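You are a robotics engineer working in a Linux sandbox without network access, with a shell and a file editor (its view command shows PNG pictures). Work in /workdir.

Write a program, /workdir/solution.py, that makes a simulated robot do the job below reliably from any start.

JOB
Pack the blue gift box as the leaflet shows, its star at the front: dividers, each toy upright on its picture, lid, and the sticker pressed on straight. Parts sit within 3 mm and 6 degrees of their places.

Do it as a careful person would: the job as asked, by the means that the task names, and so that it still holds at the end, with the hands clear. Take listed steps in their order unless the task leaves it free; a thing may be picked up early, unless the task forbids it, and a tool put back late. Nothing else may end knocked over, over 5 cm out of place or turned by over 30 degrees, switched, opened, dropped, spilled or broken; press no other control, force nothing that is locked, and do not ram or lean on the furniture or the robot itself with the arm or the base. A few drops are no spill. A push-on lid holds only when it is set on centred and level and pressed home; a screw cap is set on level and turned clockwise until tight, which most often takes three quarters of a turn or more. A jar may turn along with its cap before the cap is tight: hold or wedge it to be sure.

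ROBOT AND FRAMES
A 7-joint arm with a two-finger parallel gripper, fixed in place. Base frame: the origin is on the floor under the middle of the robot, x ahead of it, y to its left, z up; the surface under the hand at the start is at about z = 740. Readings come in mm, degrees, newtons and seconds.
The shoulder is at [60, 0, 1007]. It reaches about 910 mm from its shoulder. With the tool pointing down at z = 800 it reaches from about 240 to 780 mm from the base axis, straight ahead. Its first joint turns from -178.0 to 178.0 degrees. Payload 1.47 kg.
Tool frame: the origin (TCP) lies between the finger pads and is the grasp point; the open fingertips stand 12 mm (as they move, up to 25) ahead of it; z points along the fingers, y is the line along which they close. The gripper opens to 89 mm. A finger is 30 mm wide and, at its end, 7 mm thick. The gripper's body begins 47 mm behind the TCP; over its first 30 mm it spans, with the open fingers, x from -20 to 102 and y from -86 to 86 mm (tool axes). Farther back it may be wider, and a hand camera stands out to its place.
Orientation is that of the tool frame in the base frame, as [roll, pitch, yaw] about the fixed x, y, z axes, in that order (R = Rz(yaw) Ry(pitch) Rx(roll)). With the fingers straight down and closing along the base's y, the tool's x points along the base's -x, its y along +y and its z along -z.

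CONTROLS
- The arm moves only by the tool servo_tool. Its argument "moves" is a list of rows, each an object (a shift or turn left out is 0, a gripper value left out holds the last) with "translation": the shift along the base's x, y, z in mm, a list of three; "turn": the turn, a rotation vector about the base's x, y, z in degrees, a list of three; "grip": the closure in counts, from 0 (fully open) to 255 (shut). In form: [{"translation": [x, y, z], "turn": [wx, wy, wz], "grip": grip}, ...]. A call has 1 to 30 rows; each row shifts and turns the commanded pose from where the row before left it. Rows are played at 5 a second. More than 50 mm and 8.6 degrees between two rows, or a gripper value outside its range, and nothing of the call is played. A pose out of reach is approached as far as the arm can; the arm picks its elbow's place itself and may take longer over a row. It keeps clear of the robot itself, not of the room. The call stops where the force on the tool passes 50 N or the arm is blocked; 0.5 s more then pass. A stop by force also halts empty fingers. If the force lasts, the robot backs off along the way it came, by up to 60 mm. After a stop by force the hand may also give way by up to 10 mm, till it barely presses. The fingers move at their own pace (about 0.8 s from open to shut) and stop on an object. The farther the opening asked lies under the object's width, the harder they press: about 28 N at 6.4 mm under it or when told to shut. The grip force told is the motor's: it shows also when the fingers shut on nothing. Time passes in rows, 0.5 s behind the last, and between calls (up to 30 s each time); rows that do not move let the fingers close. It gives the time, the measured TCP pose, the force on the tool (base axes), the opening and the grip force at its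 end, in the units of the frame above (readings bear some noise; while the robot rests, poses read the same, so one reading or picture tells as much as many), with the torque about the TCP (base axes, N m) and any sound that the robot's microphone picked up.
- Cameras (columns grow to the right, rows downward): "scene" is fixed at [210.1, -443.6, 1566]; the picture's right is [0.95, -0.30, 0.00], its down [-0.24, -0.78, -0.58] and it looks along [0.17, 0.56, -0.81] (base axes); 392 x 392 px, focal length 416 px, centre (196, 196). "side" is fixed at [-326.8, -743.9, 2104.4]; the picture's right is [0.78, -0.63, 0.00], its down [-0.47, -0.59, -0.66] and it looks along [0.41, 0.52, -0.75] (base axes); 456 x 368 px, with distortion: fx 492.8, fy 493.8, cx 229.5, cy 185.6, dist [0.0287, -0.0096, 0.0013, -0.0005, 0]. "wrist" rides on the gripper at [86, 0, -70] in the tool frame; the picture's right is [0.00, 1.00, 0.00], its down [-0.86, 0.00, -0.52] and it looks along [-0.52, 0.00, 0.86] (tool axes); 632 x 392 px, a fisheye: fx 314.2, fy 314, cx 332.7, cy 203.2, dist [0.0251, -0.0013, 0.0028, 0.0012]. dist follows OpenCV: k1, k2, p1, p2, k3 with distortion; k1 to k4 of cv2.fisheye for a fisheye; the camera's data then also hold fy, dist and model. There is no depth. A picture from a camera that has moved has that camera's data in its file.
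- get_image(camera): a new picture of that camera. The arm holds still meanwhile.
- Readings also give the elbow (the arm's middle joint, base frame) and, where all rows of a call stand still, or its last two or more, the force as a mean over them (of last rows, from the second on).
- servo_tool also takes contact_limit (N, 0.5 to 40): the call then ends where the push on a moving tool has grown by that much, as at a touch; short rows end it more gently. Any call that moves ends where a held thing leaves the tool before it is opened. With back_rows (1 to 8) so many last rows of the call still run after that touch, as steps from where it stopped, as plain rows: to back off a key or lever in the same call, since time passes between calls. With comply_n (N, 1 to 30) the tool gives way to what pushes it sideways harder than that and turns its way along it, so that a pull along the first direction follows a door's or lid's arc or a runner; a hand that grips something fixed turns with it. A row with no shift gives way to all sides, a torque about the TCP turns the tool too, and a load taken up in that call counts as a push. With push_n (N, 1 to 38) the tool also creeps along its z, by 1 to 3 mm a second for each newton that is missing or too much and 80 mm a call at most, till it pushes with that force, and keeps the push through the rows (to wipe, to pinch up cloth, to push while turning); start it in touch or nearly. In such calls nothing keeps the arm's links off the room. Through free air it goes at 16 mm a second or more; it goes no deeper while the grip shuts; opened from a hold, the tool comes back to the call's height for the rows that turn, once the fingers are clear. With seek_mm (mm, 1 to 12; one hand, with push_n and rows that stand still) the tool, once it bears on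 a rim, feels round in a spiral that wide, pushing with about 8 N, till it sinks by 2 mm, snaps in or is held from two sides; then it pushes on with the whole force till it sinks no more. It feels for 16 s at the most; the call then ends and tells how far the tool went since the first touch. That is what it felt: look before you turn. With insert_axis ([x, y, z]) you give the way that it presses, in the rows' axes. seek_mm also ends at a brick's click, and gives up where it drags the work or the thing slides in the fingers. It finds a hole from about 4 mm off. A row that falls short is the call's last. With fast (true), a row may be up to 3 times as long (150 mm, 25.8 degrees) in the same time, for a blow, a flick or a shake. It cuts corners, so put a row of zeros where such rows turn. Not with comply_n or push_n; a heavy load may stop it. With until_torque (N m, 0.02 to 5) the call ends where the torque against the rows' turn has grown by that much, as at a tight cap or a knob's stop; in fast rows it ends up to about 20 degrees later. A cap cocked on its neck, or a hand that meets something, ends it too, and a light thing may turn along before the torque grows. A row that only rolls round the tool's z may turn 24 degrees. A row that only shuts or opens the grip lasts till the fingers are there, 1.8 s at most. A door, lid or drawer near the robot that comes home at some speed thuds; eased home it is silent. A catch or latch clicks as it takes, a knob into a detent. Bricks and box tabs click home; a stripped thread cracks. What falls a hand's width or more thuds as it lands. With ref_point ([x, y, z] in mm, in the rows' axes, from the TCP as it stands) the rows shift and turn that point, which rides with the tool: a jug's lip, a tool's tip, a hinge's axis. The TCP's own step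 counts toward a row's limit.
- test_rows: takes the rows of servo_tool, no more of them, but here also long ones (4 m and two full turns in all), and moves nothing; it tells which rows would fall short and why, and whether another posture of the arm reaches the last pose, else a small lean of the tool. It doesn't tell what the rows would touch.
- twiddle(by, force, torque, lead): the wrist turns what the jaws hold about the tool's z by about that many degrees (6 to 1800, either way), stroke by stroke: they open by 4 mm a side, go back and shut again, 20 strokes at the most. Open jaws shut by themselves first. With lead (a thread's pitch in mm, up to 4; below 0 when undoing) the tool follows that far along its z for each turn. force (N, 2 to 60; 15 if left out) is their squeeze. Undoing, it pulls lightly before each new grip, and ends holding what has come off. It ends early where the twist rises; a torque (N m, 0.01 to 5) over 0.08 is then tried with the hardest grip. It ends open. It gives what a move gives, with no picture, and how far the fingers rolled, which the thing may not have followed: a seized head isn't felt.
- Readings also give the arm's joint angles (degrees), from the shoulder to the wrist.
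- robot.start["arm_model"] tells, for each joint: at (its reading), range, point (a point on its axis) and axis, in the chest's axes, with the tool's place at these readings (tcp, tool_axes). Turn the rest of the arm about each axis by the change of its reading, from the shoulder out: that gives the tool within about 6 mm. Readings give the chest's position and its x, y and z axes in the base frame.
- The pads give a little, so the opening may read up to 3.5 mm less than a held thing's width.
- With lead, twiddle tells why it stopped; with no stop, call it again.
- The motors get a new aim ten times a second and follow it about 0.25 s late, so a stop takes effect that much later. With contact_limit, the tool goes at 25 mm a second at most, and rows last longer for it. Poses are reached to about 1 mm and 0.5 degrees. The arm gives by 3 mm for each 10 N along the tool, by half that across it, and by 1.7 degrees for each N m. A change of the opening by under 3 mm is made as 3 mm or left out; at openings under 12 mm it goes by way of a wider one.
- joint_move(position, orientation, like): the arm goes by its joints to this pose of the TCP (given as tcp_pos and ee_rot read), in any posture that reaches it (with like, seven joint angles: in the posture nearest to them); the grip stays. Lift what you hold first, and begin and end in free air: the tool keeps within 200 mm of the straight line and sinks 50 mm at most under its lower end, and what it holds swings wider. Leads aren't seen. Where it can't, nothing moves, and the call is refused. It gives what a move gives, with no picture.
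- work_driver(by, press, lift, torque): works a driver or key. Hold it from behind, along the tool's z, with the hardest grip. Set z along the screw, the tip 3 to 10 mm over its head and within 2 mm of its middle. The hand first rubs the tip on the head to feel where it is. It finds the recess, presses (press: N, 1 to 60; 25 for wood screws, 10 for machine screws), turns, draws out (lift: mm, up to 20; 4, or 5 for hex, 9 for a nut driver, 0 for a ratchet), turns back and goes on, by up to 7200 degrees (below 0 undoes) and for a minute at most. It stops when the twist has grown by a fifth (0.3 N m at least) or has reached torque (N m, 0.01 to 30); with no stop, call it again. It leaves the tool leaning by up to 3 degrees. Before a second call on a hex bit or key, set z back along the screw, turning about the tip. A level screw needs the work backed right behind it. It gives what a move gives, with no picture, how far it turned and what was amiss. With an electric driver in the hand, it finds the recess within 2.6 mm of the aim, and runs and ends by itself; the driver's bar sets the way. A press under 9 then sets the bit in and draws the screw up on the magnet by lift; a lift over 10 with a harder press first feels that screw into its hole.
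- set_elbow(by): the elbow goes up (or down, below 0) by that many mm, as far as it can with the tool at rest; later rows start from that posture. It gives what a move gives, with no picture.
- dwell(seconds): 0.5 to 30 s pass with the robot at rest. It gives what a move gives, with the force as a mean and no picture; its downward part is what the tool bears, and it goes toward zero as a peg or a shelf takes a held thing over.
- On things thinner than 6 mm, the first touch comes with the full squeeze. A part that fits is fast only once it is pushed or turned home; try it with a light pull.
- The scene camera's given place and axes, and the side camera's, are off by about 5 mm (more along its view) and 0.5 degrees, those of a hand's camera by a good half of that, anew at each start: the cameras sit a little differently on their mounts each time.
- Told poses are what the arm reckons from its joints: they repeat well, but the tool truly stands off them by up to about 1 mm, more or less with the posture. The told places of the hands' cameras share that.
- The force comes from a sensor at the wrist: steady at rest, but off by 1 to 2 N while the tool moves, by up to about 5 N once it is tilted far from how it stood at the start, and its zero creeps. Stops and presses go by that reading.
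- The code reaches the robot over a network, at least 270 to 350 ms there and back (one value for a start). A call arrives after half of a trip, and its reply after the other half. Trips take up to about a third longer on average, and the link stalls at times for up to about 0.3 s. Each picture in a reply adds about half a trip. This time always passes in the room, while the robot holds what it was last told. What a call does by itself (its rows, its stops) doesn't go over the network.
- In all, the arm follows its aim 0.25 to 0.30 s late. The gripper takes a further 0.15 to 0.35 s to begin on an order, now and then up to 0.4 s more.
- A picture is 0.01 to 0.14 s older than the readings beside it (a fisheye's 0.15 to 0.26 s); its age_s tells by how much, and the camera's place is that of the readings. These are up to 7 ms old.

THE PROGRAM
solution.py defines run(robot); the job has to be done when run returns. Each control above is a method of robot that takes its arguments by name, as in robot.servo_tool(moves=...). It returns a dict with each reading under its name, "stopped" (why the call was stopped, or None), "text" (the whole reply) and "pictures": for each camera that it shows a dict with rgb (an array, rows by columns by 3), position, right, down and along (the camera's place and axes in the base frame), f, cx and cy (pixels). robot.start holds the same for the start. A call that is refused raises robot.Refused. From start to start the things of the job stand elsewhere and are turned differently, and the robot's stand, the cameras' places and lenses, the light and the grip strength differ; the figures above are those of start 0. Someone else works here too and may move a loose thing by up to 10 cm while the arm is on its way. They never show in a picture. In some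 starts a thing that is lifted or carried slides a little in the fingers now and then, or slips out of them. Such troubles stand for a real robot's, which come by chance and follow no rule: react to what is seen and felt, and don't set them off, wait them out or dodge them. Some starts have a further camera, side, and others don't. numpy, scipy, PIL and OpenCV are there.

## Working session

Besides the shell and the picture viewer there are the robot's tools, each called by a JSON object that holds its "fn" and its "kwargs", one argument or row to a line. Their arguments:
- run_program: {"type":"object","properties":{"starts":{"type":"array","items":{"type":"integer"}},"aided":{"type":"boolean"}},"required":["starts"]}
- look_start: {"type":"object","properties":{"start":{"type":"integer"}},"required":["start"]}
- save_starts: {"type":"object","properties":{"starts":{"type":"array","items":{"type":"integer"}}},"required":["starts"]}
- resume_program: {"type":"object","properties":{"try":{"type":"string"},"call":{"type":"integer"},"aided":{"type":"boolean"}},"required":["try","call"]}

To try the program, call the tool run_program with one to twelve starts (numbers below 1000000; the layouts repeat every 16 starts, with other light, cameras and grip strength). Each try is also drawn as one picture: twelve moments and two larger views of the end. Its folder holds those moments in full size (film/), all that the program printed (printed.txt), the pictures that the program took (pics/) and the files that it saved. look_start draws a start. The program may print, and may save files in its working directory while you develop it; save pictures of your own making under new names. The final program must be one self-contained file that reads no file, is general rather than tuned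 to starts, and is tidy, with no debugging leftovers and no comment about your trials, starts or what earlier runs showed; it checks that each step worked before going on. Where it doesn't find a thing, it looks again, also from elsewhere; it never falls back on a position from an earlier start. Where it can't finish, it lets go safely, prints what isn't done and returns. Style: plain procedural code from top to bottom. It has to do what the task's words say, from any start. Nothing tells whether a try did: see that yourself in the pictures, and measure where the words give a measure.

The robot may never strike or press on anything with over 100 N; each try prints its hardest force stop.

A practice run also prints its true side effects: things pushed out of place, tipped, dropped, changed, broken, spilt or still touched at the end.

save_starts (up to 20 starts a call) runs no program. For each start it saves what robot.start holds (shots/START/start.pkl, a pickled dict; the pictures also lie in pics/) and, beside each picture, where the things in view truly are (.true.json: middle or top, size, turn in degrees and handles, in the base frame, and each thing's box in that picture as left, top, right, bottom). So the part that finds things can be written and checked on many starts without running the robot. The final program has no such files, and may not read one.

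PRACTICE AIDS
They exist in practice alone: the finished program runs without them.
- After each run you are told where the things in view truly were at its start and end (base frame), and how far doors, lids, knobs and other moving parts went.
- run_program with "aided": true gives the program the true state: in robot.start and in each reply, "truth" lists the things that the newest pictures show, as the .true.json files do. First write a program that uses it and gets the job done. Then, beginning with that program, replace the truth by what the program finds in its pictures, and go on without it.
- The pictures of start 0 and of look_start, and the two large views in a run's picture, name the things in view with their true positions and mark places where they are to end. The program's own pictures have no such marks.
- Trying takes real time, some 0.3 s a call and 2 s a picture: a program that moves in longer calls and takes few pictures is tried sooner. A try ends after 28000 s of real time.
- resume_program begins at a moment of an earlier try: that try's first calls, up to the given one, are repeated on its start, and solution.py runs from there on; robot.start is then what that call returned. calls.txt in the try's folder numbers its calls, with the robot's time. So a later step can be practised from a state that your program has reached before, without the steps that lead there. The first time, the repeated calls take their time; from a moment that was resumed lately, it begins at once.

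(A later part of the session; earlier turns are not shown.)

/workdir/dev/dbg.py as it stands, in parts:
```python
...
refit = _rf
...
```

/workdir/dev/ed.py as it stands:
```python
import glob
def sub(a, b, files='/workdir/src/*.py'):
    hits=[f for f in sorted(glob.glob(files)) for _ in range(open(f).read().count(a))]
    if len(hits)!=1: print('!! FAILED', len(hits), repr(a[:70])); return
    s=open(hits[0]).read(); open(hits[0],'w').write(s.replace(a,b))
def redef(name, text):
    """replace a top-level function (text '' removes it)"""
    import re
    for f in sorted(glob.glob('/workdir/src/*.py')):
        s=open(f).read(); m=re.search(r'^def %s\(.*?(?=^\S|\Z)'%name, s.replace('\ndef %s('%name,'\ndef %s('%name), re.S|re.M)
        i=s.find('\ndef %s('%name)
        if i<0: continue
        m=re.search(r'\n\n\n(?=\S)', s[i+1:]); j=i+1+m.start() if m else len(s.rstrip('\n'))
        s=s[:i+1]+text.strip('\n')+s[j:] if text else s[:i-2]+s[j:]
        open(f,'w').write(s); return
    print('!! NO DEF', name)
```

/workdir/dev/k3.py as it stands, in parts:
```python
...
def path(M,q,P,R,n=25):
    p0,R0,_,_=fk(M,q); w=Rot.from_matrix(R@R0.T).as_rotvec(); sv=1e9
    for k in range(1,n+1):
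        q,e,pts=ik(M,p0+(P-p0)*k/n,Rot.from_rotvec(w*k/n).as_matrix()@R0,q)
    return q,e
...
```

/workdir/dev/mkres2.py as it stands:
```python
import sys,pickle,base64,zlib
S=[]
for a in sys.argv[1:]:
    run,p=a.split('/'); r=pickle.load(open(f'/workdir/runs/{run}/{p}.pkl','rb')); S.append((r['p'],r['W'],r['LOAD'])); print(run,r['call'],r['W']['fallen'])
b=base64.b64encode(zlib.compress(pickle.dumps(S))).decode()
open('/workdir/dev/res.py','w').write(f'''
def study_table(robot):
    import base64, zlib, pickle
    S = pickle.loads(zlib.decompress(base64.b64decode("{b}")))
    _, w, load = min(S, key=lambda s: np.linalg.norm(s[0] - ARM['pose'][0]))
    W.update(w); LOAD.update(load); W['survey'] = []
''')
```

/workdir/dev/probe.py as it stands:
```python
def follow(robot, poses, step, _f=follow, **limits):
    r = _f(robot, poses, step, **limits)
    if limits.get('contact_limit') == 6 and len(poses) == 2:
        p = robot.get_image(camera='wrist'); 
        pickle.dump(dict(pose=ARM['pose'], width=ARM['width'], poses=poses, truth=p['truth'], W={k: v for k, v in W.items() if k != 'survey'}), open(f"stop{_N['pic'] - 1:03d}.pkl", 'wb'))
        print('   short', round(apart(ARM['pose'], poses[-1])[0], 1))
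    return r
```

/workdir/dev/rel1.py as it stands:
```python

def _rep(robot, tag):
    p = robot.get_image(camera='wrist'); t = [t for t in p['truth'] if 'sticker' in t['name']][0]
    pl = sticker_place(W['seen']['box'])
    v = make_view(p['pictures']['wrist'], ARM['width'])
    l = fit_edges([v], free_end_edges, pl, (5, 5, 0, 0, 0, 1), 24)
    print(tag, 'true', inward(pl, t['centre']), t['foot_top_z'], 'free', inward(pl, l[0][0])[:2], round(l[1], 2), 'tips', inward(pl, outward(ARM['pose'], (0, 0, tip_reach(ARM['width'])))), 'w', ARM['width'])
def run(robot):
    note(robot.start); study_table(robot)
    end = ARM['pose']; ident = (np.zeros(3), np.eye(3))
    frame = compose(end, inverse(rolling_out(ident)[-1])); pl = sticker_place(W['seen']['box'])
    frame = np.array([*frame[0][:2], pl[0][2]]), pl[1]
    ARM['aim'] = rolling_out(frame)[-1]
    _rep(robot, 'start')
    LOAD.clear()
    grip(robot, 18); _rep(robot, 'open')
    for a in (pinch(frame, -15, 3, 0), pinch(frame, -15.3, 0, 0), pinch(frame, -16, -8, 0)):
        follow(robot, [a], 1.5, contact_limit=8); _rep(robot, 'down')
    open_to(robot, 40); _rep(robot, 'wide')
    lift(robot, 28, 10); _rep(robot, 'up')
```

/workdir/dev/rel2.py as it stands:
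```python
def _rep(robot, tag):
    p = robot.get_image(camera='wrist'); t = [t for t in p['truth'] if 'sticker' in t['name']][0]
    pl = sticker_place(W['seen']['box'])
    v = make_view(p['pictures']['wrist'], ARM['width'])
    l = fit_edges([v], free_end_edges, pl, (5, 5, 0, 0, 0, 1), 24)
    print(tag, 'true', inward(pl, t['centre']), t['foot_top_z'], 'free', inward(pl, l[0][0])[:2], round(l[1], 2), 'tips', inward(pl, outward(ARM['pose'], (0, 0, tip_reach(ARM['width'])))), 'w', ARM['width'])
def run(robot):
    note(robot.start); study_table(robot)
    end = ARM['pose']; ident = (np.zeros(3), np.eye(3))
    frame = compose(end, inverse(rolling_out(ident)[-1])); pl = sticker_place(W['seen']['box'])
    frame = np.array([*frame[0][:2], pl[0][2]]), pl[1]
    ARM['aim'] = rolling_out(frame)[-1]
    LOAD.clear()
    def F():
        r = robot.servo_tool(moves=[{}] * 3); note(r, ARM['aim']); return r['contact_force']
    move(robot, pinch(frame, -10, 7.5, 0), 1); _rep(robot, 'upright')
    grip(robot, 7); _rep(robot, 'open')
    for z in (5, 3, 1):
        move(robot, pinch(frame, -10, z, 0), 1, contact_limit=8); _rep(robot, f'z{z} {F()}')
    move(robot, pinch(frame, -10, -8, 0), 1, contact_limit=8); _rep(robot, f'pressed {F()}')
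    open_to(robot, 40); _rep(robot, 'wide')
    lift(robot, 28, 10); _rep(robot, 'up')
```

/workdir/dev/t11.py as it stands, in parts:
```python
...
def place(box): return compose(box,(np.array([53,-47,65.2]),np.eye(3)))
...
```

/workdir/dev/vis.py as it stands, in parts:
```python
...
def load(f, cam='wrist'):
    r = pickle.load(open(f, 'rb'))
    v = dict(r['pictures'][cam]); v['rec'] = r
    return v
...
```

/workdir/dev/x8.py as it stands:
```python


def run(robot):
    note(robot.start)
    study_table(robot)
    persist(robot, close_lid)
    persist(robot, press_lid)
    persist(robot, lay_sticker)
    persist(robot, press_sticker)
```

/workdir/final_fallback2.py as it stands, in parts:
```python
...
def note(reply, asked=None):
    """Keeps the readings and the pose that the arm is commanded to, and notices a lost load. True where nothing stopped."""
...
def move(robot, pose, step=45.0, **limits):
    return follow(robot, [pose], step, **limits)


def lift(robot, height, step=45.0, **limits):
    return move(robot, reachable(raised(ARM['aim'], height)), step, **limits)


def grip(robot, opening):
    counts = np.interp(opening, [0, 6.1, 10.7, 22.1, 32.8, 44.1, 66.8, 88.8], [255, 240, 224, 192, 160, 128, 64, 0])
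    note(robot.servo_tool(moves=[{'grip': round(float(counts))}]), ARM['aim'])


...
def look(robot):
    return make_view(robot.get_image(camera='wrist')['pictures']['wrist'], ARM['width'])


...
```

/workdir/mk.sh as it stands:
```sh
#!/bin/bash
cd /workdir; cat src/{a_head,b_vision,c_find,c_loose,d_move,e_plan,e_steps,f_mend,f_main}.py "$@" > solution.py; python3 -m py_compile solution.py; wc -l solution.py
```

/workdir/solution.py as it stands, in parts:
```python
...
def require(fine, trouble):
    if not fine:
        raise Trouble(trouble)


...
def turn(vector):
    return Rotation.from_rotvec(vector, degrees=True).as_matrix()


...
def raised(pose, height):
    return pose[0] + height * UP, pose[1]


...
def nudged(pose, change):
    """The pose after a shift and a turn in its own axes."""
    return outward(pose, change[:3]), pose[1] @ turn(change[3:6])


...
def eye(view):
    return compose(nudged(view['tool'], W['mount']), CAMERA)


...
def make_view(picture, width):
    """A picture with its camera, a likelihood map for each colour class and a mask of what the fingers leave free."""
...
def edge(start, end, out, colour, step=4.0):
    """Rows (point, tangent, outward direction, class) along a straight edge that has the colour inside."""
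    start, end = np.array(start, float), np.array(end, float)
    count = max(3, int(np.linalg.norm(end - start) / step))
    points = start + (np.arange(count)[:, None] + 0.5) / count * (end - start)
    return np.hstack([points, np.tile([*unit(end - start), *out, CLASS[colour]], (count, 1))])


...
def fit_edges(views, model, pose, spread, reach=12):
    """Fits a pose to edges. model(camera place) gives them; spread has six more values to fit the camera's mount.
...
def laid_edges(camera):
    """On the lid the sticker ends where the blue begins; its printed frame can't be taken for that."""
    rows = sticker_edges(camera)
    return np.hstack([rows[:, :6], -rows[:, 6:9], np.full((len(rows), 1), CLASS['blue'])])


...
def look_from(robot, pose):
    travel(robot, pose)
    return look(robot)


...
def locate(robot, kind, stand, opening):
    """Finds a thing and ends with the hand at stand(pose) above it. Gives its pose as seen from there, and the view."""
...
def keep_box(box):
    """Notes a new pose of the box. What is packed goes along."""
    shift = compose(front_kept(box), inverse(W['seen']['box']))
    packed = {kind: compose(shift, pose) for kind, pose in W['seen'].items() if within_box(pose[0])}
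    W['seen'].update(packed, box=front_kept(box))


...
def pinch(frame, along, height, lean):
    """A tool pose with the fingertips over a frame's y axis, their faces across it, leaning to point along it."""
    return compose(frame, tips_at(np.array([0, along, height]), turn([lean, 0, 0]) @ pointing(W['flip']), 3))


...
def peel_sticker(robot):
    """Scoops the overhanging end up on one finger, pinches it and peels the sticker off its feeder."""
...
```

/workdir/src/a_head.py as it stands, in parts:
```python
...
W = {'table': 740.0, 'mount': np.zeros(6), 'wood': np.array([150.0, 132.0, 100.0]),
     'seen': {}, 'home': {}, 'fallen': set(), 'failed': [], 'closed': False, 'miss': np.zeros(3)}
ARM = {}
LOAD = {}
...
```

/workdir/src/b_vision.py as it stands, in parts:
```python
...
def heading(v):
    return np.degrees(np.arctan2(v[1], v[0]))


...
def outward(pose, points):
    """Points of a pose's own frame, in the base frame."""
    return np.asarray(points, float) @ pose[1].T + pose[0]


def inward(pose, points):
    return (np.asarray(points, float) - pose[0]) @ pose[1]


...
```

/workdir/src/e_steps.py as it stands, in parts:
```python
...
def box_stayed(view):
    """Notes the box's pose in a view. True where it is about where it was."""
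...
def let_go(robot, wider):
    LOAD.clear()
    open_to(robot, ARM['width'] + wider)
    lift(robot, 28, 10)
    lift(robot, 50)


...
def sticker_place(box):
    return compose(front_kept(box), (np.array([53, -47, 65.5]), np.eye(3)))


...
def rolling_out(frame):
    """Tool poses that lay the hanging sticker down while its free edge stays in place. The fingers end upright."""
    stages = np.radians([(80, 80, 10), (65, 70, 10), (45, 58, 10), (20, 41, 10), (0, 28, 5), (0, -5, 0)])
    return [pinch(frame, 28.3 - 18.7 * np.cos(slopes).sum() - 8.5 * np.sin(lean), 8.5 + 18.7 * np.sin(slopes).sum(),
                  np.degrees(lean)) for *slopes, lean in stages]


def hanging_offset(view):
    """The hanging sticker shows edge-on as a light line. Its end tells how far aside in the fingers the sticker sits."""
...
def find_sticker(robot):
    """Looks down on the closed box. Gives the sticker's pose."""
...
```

View /workdir/runs/070_start289/film.png

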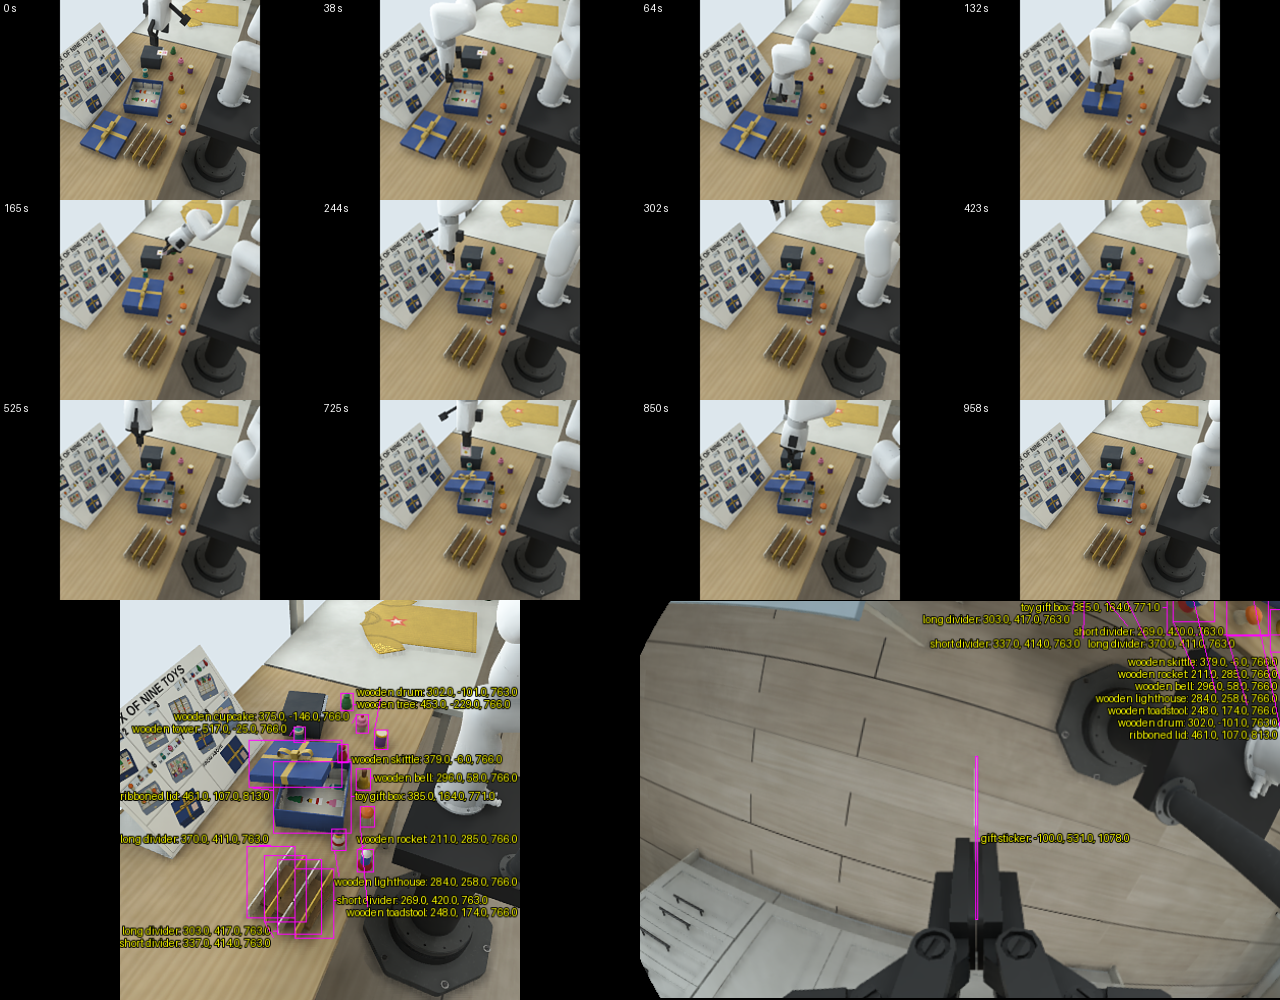

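```bash
cd /workdir/dev; python3 mkres2.py 070_start289/p020; python3 - <<'E'
s=open('rel1.py').read()
i=s.index("    end = ARM")
open('rel2.py','w').write(s[:i]+'''    def F():
        r = robot.servo_tool(moves=[{}] * 3); note(r, ARM['aim']); return r['contact_force']
    print(F())
    for k in range(4):
        view = look(robot); box_stayed(view); place = sticker_place(W['seen']['box'])
        laid = refit(view, 'free end', place, (5, 5, 0, 0, 0, 1), 24)
        print('laid', inward(place, laid[0]), 'box', W['seen']['box'][0], heading(W['seen']['box'][1][:, 0]), 'tips', inward(place, outward(ARM['pose'], (0, 0, 24.4))))
        move(robot, (ARM['aim'][0] + place[0] - laid[0], ARM['aim'][1]), 0.5); print(F())
    LOAD.clear()
    grip(robot, 13); _rep(robot, 'open')
    lift(robot, -15, 1, contact_limit=6); _rep(robot, 'down')
    let_go(robot, 37)
    st = find_sticker(robot); print(inward(sticker_place(W['seen']['box']), st[0]))
''')
E
cd ..; ./mk.sh dev/res.py dev/rel2.py dev/dbg.py
```

```text
070_start289 94 set()
2044 solution.py
```

{"fn": "resume_program", "kwargs": {
  "try": "070_start289",
  "call": 94,
  "aided": true
}}

```text
start 289: the program ran to its end; ended at 227 s after 25 calls; force stops 0; side effects: none; picture: runs/071_start289/film.png
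truly, at the start (base frame, mm): toy gift box middle [442.0, 187.0, 771.0], turned -75.0 degrees; long divider middle [303.0, 417.0, 763.0], turned -95.0 degrees; short divider middle [269.0, 420.0, 763.0], turned -95.0 degrees; long divider middle [370.0, 411.0, 763.0], turned -95.0 degrees; short divider middle [337.0, 414.0, 763.0], turned -95.0 degrees; wooden skittle middle [379.0, -6.0, 766.0], turned 26.0 degrees; wooden tree middle [453.0, -229.0, 766.0], turned 25.0 degrees; wooden rocket middle [211.0, 285.0, 766.0], turned -143.0 degrees; wooden bell middle [296.0, 58.0, 766.0], turned -89.0 degrees; wooden lighthouse middle [284.0, 258.0, 766.0], turned 53.0 degrees; wooden toadstool middle [248.0, 174.0, 766.0], turned 85.0 degrees; wooden drum middle [302.0, -101.0, 763.0], turned -166.0 degrees; wooden cupcake middle [375.0, -146.0, 766.0], turned 30.0 degrees; wooden tower middle [519.0, 23.0, 766.0], turned -21.0 degrees; ribboned lid middle [496.0, 420.0, 762.0], turned -89.0 degrees; gift sticker middle [478.0, -115.0, 816.0], turned -75.0 degrees
truly, at the end (base frame, mm): toy gift box middle [437.0, 197.0, 771.0], turned -76.0 degrees; long divider middle [303.0, 417.0, 763.0], turned -95.0 degrees; short divider middle [269.0, 420.0, 763.0], turned -95.0 degrees; long divider middle [370.0, 411.0, 763.0], turned -95.0 degrees; short divider middle [337.0, 414.0, 763.0], turned -95.0 degrees; wooden skittle middle [379.0, -6.0, 766.0], turned 26.0 degrees; wooden tree middle [453.0, -229.0, 766.0], turned 25.0 degrees; wooden rocket middle [211.0, 285.0, 766.0], turned -143.0 degrees; wooden bell middle [296.0, 58.0, 766.0], turned -89.0 degrees; wooden lighthouse middle [284.0, 258.0, 766.0], turned 53.0 degrees; wooden toadstool middle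 [248.0, 174.0, 766.0], turned 85.0 degrees; wooden drum middle [302.0, -101.0, 763.0], turned -166.0 degrees; wooden cupcake middle [375.0, -146.0, 766.0], turned 30.0 degrees; wooden tower middle [519.0, 23.0, 766.0], turned -21.0 degrees; ribboned lid middle [437.0, 197.0, 806.0], turned -76.0 degrees; gift sticker middle [406.0, 131.0, 805.0], turned -76.0 degrees
[0.4, -0.3, 1.3]
laid [3.4 0.4 0. ] box [441.8 187.6 739.4] -75.01935780754043 tips [ 3.4 -9.5  7.5]
[0.3, -0.4, 0.2]
laid [3.2 0.4 0. ] box [440.5 189.6 739.4] -75.21204430293298 tips [ 3.6 -9.5  7.5]
[0.6, -0.8, 1.9]
laid [3.2 0.4 0. ] box [439.1 192.3 739.4] -75.2743499292379 tips [ 3.1 -9.3  7.4]
[0.1, -0.3, 0.5]
laid [3.2 0.4 0. ] box [437.9 194.8 739.4] -75.39877227176268 tips [ 3.2 -9.3  7.6]
[0.1, -0.6, -0.1]
open true [1.2 6.1 9.1] [805.0, 824.0] free [ 0.6 -0.8] 0.94 tips [-0.2 -9.9  6.3] w 12.7
down true [0.3 6.4 9.1] [805.0, 823.0] free [ 0.3 -0.6] 0.94 tips [-0.1 -9.7  5.1] w 12.7
[3.6 0.4 0. ]
cpu 1 pics 7
```

```bash
cd /workdir/dev; python3 mkres2.py 070_start289/p019; python3 - <<'E'
s=open('rel1.py').read()
i=s.index("    end = ARM")
open('rel2.py','w').write(s[:i]+'''    view = look(robot); print('offset', hanging_offset(view), 'flip', W['flip'])
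    frame = sticker_place(W['seen']['box']); path = rolling_out(frame)
    for k in range(5):
        follow(robot, [path[k]], 2, contact_limit=3); _rep(robot, f'stage {k}')
    for k in (3, 2, 1, 0):
        follow(robot, [path[k]], 2); 
    _rep(robot, 'back'); print(box_stayed(look(robot)), W['seen']['box'][0])
''')
E
cd ..; ./mk.sh dev/res.py dev/rel2.py dev/dbg.py
```

```text
070_start289 91 set()
2038 solution.py
```

{"fn": "resume_program", "kwargs": {
  "try": "070_start289",
  "call": 91,
  "aided": true
}}

```text
start 289: the program ran to its end; ended at 203 s after 17 calls; force stops 0; side effects: tb label is still touched; picture: runs/072_start289/film.png
truly, at the start (base frame, mm): toy gift box middle [442.0, 187.0, 771.0], turned -75.0 degrees; long divider middle [303.0, 417.0, 763.0], turned -95.0 degrees; short divider middle [269.0, 420.0, 763.0], turned -95.0 degrees; long divider middle [370.0, 411.0, 763.0], turned -95.0 degrees; short divider middle [337.0, 414.0, 763.0], turned -95.0 degrees; wooden skittle middle [379.0, -6.0, 766.0], turned 26.0 degrees; wooden tree middle [453.0, -229.0, 766.0], turned 25.0 degrees; wooden rocket middle [211.0, 285.0, 766.0], turned -143.0 degrees; wooden bell middle [296.0, 58.0, 766.0], turned -89.0 degrees; wooden lighthouse middle [284.0, 258.0, 766.0], turned 53.0 degrees; wooden toadstool middle [248.0, 174.0, 766.0], turned 85.0 degrees; wooden drum middle [302.0, -101.0, 763.0], turned -166.0 degrees; wooden cupcake middle [375.0, -146.0, 766.0], turned 30.0 degrees; wooden tower middle [519.0, 23.0, 766.0], turned -21.0 degrees; ribboned lid middle [496.0, 420.0, 762.0], turned -89.0 degrees; gift sticker middle [478.0, -115.0, 816.0], turned -75.0 degrees
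truly, at the end (base frame, mm): toy gift box middle [442.0, 187.0, 771.0], turned -75.0 degrees; long divider middle [303.0, 417.0, 763.0], turned -95.0 degrees; short divider middle [269.0, 420.0, 763.0], turned -95.0 degrees; long divider middle [370.0, 411.0, 763.0], turned -95.0 degrees; short divider middle [337.0, 414.0, 763.0], turned -95.0 degrees; wooden skittle middle [379.0, -6.0, 766.0], turned 26.0 degrees; wooden tree middle [453.0, -229.0, 766.0], turned 25.0 degrees; wooden rocket middle [211.0, 285.0, 766.0], turned -143.0 degrees; wooden bell middle [296.0, 58.0, 766.0], turned -89.0 degrees; wooden lighthouse middle [284.0, 258.0, 766.0], turned 53.0 degrees; wooden toadstool middle [248.0, 174.0, 766.0], turned 85.0 degrees; wooden drum middle [302.0, -101.0, 763.0], turned -166.0 degrees; wooden cupcake middle [375.0, -146.0, 766.0], turned 30.0 degrees; wooden tower middle [519.0, 23.0, 766.0], turned -21.0 degrees; ribboned lid middle [442.0, 187.0, 806.0], turned -75.0 degrees; gift sticker middle [433.0, 128.0, 835.0], turned -75.0 degrees
offset -2.900000000000052 flip 180
stage 0 true [ 0.8 24.1 30.1] [807.0, 863.0] free [0.  1.3] 0.5 tips [ 0.2 20.6 45.3] w 0.5
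stage 1 true [ 0.7 15.8 28.1] [805.0, 860.0] free [-0.1 -7.5] 0.47 tips [ 0.3 12.3 43.2] w 0.5
stage 2 true [ 0.9 12.7 25.1] [805.0, 855.0] free [-12.5  -4.6] 0.55 tips [ 0.3  3.6 37.5] w 0.5
stage 3 true [ 0.3 10.7 20.1] [805.0, 845.0] free [-2.2 -0.8] 0.75 tips [-0.1 -4.9 27. ] w 0.5
stage 4 true [ 0.1  9.8 15.1] [805.0, 835.0] free [-0.3  0. ] 0.92 tips [ 0.  -7.7 17.5] w 0.5
back true [ 0.8 24.1 30.1] [807.0, 862.0] free [0.  0.7] 0.53 tips [ 0.6 20.5 44.9] w 0.5
True [441.3 186.7 739.4]
cpu 1 pics 8
```

```bash
cd /workdir; python3 - <<'E'
import pickle, numpy as np, cv2, glob
r=sorted(glob.glob('runs/072*'))[0]
ims=[cv2.resize(pickle.load(open(f'{r}/p{n:03d}.pkl','rb'))['pictures']['wrist']['rgb'][120:320,220:460],None,fx=2,fy=2,interpolation=cv2.INTER_CUBIC) for n in range(6)]
m=np.vstack([np.hstack(ims[:3]),np.hstack(ims[3:])]); cv2.imwrite('v/t.png',m[...,::-1])
E
```

```text
(no output)
```

View /workdir/v/t.png

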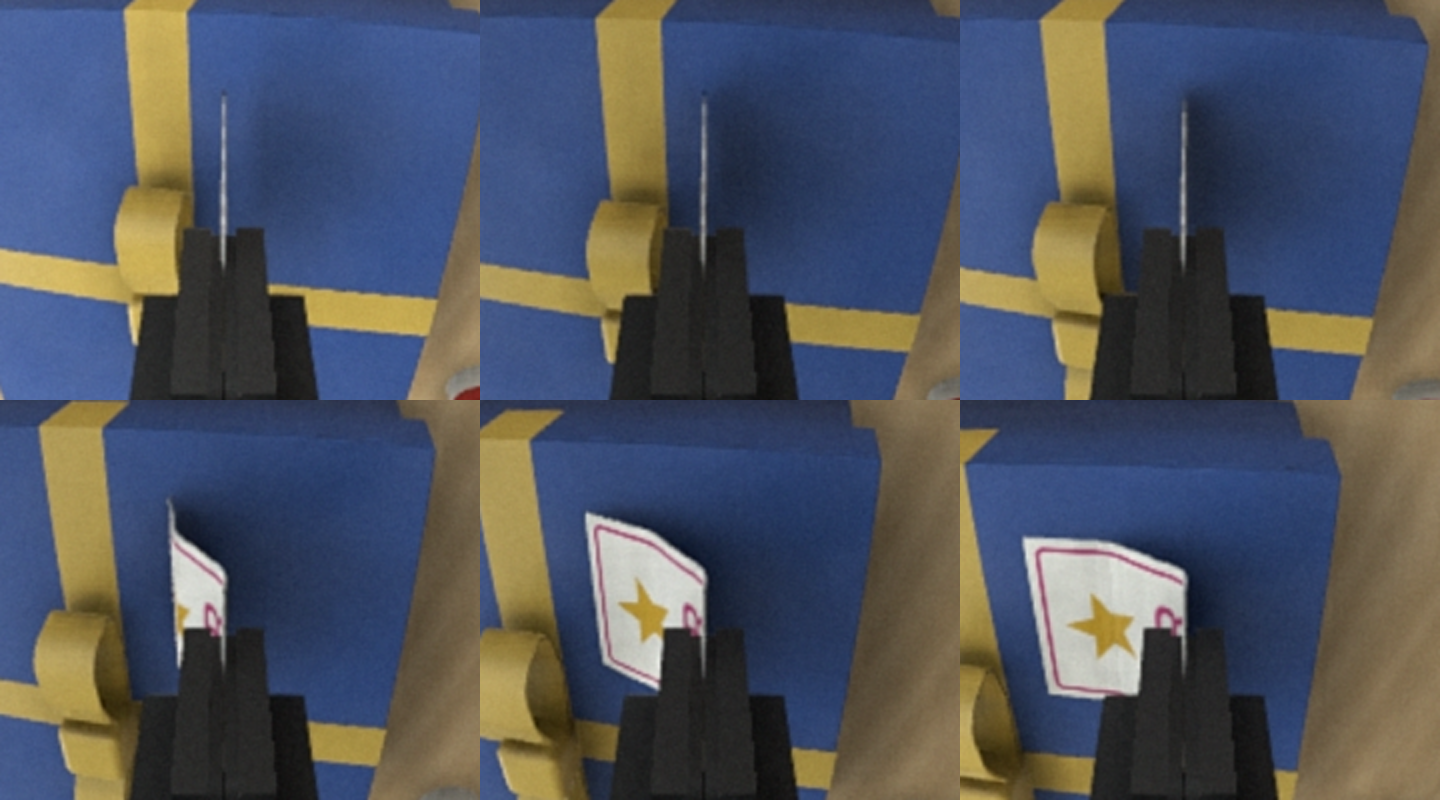

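```bash
cd /workdir/dev; python3 - <<'E'
from ed import *
redef('free_end_edges', '''
def free_end_edges(camera):
    """The sticker's end as it slopes down to the lid, about the middle of its free edge."""
    rows = laid_edges(camera)
    rows = rows[rows[:, 1] > 12] - 28 * np.eye(10)[1]
    return np.hstack([(rows[:, :9].reshape(-1, 3) @ turn([25, 0, 0])).reshape(-1, 9), rows[:, 9:]])
''')
redef('hanging_offset', '')
redef('roll_out', '''
def lead_to_place(robot, frame):
    """Slides the sticker sideways to its place while only its free edge touches. Gives the frame to lay it in, if any."""
    for _ in range(4):
        view = look(robot)
        if not box_stayed(view):
            return None
        place = nudged(sticker_place(W['seen']['box']), 28 * np.eye(6)[1])
        seen = refit(view, 'free end', place, (6, 6, 0, 15, 0, 1), 24)
        if seen is None:
            return None
        miss = inward(place, seen[0])[0]
        frame = nudged(frame, -miss * np.eye(6)[0])
        if abs(miss) < 0.8:
            break
        move(robot, rolling_out(frame)[3], 1, contact_limit=3)
    return frame
''')
redef('lay_sticker', '''
def lay_sticker(robot):
    """Rolls the sticker out on the lid. One finger presses it on before the other comes off its glue."""
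    if not LOAD:
        peel_sticker(robot)
    keep_box(locate(robot, 'box', lambda box: raised(rolling_out(sticker_place(box))[0], 35), 0)[0])
    frame = sticker_place(W['seen']['box'])
    require(box_stayed(look_from(robot, raised(rolling_out(frame)[0], 6))), 'the box would not stay in place')
    frame = sticker_place(W['seen']['box'])
    follow(robot, rolling_out(frame)[:4], 2, contact_limit=3)
    frame = lead_to_place(robot, frame)
    follow(robot, rolling_out(frame)[4:], 2, contact_limit=3)
    LOAD.clear()
    grip(robot, 13)
    move(robot, pinch(frame, -9, -8, 0), 1, contact_limit=6)
    let_go(robot, 37)
''')
redef('lead_to_place', '''
def lead_to_place(robot, frame):
    """Slides the sticker sideways to its place while only its free edge touches. Gives the frame to lay it in."""
    for _ in range(4):
        view = look(robot)
        require(box_stayed(view), 'the box would not stay in place')
        place = nudged(sticker_place(W['seen']['box']), 28 * np.eye(6)[1])
        seen = refit(view, 'free end', place, (6, 6, 0, 15, 0, 1), 24)
        require(seen, 'the sticker does not bend onto the lid')
        miss = inward(place, seen[0])[0]
        frame = nudged(frame, -miss * np.eye(6)[0])
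        if abs(miss) < 0.8:
            break
        move(robot, rolling_out(frame)[3], 1, contact_limit=3)
    return frame
''')
E
cd ..; ./mk.sh; cat > dev/t60.py <<'E'
import sys; sys.path.insert(0,'/workdir')
from solution import *
import pickle
np.set_printoptions(precision=1,suppress=True)
for n in (3,4,5):
    r=pickle.load(open(f'/workdir/runs/072_start289/p{n:03d}.pkl','rb')); W.update(r['W'])
    v=make_view(r['pictures']['wrist'],r['width']); box_stayed(v)
    place = nudged(sticker_place(W['seen']['box']), 28 * np.eye(6)[1])
    for dx,dy in ((0,0),(-5,0),(5,0),(-8,3),(8,-3),(0,-5),(0,5)):
        p,q=fit_edges([v],free_end_edges,nudged(place,np.array([dx,dy,0,0,0,0.])),(6,6,0,15,0,1),24)
        print(n,(dx,dy),inward(place,p[0]),Rotation.from_matrix(place[1].T@p[1]).as_rotvec(degrees=True),round(q,2))
E
python3 dev/t60.py
```

```text
1891 solution.py
3 (0, 0) [-3.5 -3.9  0. ] [-0.5 -0.   0. ] 0.73
3 (-5, 0) [-8.4 -3.9  0. ] [-24.   0.  -0.] 0.9
3 (5, 0) [-2.9 -3.9  0. ] [-1.2 -0.  -0. ] 0.74
3 (-8, 3) [-3.6 -4.   0. ] [ 0.6 -0.   0. ] 0.73
3 (8, -3) [ 1.9 -3.9  0. ] [-42.3  -0.    0.1] 0.84
3 (0, -5) [ 0.2 -3.9  0. ] [-44.2   0.   -0.1] 1.0
3 (0, 5) [-3.  -3.9  0. ] [-39.9   0.    0.1] 0.76
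4 (0, 0) [ 0.  -0.2  0. ] [ 4.3  0.  -0.1] 1.0
4 (-5, 0) [ 0.  -0.2  0. ] [ 4.6  0.  -0.1] 1.0
4 (5, 0) [ 0.1 -0.2  0. ] [ 4.1  0.  -0.1] 1.0
4 (-8, 3) [-0.  -0.2  0. ] [ 4.8  0.  -0.1] 1.0
4 (8, -3) [ 0.1 -0.2  0. ] [ 4.   0.  -0.1] 1.0
4 (0, -5) [ 0.  -0.2  0. ] [ 4.3  0.  -0.1] 1.0
4 (0, 5) [ 0.  -0.2  0. ] [ 4.3  0.  -0.1] 1.0
5 (0, 0) [0.7 0.3 0. ] [17.8  0.   0.2] 0.97
5 (-5, 0) [0.7 0.3 0. ] [18.4  0.   0.2] 0.97
5 (5, 0) [0.8 0.3 0. ] [17.1  0.   0.2] 0.97
5 (-8, 3) [0.6 0.3 0. ] [18.8  0.   0.2] 0.97
5 (8, -3) [0.8 0.3 0. ] [16.8  0.   0.2] 0.97
5 (0, -5) [0.7 0.3 0. ] [17.8  0.   0.2] 0.97
5 (0, 5) [0.7 0.3 0. ] [17.8  0.   0.2] 0.97
```

```bash
cd /workdir; tail -n 16 runs/071_start289/log.txt | head -8 | cut -c1-190; for s in 288 290 291 292 294 295; do echo $s; grep -E "grip<lay_sticker|move<lay_sticker|roll_out<lay_sticker \[" runs/070_start$s/log.txt | tail -n 3 | sed -E 's/ q \[[^]]*\]//' | cut -c1-150; done
```

```text
 #12 208s move [396.0, 129.3, 836.6] F [0.6, -1.0, 0.0] w 0.5 q [-11, -9, 33, 149, 8, 38, 89]
 #13 209s F [396.1, 129.3, 836.6] F [0.1, -0.6, -0.1] w 0.5 q [-11, -9, 33, 149, 8, 38, 89]
 #14 211s grip [396.1, 129.3, 836.6] F [0.2, -0.1, 0.2] w 12.7 q [-11, -9, 33, 149, 8, 38, 89]
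#15 p004  
 #16 214s move<lift [396.3, 129.2, 835.4] F [0.3, -0.3, 0.2] w 12.7 q [-11, -9, 33, 149, 8, 38, 89] STOP 5: the force on the tool changed by
#17 p005  
 #18 216s grip<open_to<let_go [396.4, 129.2, 835.6] F [0.5, -0.4, -0.2] w 49.9 q [-11, -9, 33, 149, 8, 38, 89]
 #19 218s move<lift<let_go [396.1, 129.5, 864.1] F [0.0, 0.1, -0.4] w 49.9 q [-10, -14, 32, 148, 10, 44, 87]
288
 #93 194s roll_out<lay_sticker [424.6, 108.1, 837.7] F [0.3, 0.0, 1.9] w 0.5
 #95 197s grip<lay_sticker [424.4, 108.1, 837.3] F [0.3, 0.0, 0.4] w 12.7
 #96 200s move<lay_sticker [425.1, 108.1, 830.9] F [0.6, -0.2, 0.7] w 13.3 STOP 12: the force on the tool changed b
290
 #92 198s roll_out<lay_sticker [241.2, 468.4, 837.7] F [0.9, -0.6, 1.8] w 0.4
 #94 200s grip<lay_sticker [241.0, 468.0, 836.9] F [0.4, -0.3, 0.0] w 12.8
 #95 202s move<lay_sticker [241.0, 468.3, 835.6] F [0.3, -0.4, 0.3] w 12.8 STOP 6: the force on the tool changed by
291
 #93 200s roll_out<lay_sticker [274.4, 471.7, 835.9] F [0.1, -0.2, 0.0] w 0.4
 #95 202s grip<lay_sticker [274.2, 471.7, 835.8] F [0.0, 0.1, 0.0] w 12.8
 #96 205s move<lay_sticker [274.7, 472.0, 829.6] F [-0.2, 0.0, 0.5] w 12.8 STOP 9: the force on the tool changed by
292
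 #93 193s roll_out<lay_sticker [216.1, 443.1, 839.3] F [0.1, -0.5, 0.3] w 0.4 STOP 3: the force on the tool changed by
 #95 195s grip<lay_sticker [216.0, 443.1, 839.5] F [0.1, 0.0, 0.4] w 12.9
 #96 199s move<lay_sticker [216.1, 443.3, 830.9] F [-0.4, -0.3, 1.5] w 12.9 STOP 16: the force on the tool changed b
294
 #90 190s roll_out<lay_sticker [466.4, 288.9, 837.5] F [1.4, 0.4, 1.8] w 0.5
 #92 192s grip<lay_sticker [466.1, 288.9, 836.1] F [0.4, 0.1, 0.2] w 12.9
 #93 195s move<lay_sticker [466.2, 289.2, 830.4] F [0.0, -0.2, 0.8] w 13.1 STOP 10: the force on the tool changed b
295
 #96 197s roll_out<lay_sticker [385.8, 207.8, 840.7] F [0.4, -0.5, 0.2] w 0.5 STOP 3: the force on the tool changed by
 #98 199s grip<lay_sticker [386.1, 208.1, 841.1] F [0.5, -0.4, 0.2] w 12.8
 #99 202s move<lay_sticker [386.9, 208.3, 836.4] F [0.1, -0.2, 0.0] w 12.8 STOP 8: the force on the tool changed by
```

```bash
cd /workdir/dev; python3 - <<'E'
from ed import *
redef('lead_to_place', '''
def lead_to_place(robot):
    """Slides the sticker sideways to its place while only its free edge touches. Gives the frame to lay it in."""
    for _ in range(4):
        view = look(robot)
        require(box_stayed(view), 'the box would not stay in place')
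        place = sticker_place(W['seen']['box'])
        seen = refit(view, 'free end', nudged(place, 28 * np.eye(6)[1]), (6, 6, 0, 15, 0, 1), 24)
        require(seen, 'the sticker does not bend onto the lid')
        miss, hand = inward(place, [seen[0], ARM['pose'][0]])[:, 0]
        frame = outward(place, (hand - miss, 0, 0)), place[1]
        if abs(miss) < 1:
            break
        move(robot, rolling_out(frame)[3], 1, contact_limit=3)
    return frame
''')
redef('lay_sticker', '''
def lay_sticker(robot):
    """Rolls the sticker out on the lid. One finger presses it on before the other comes off its glue."""
    if not LOAD:
        peel_sticker(robot)
    keep_box(locate(robot, 'box', lambda box: raised(rolling_out(sticker_place(box))[0], 35), 0)[0])
    path = rolling_out(sticker_place(W['seen']['box']))
    move(robot, raised(path[0], 6))
    follow(robot, path[:4], 2, contact_limit=3)
    frame = lead_to_place(robot)
    follow(robot, rolling_out(frame)[4:], 2, contact_limit=3)
    LOAD.clear()
    grip(robot, 13)
    lift(robot, -18, 1, contact_limit=6)
    let_go(robot, 37)
''')
E
sed -i 's/    study_table(robot)/    persist(robot, study_table)/' x8.py
cat >> x8.py <<'E'


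def lift(robot, height, step=45.0, _f=lift, **limits):
    r = _f(robot, height, step, **limits)
    if height == -18: print('  press at', inward(sticker_place(W['seen']['box']), outward(ARM['pose'], (0, 0, 25.4))))
    return r
E
cd ..; ./mk.sh dev/x8.py dev/dbg.py
```

```text
2020 solution.py
```

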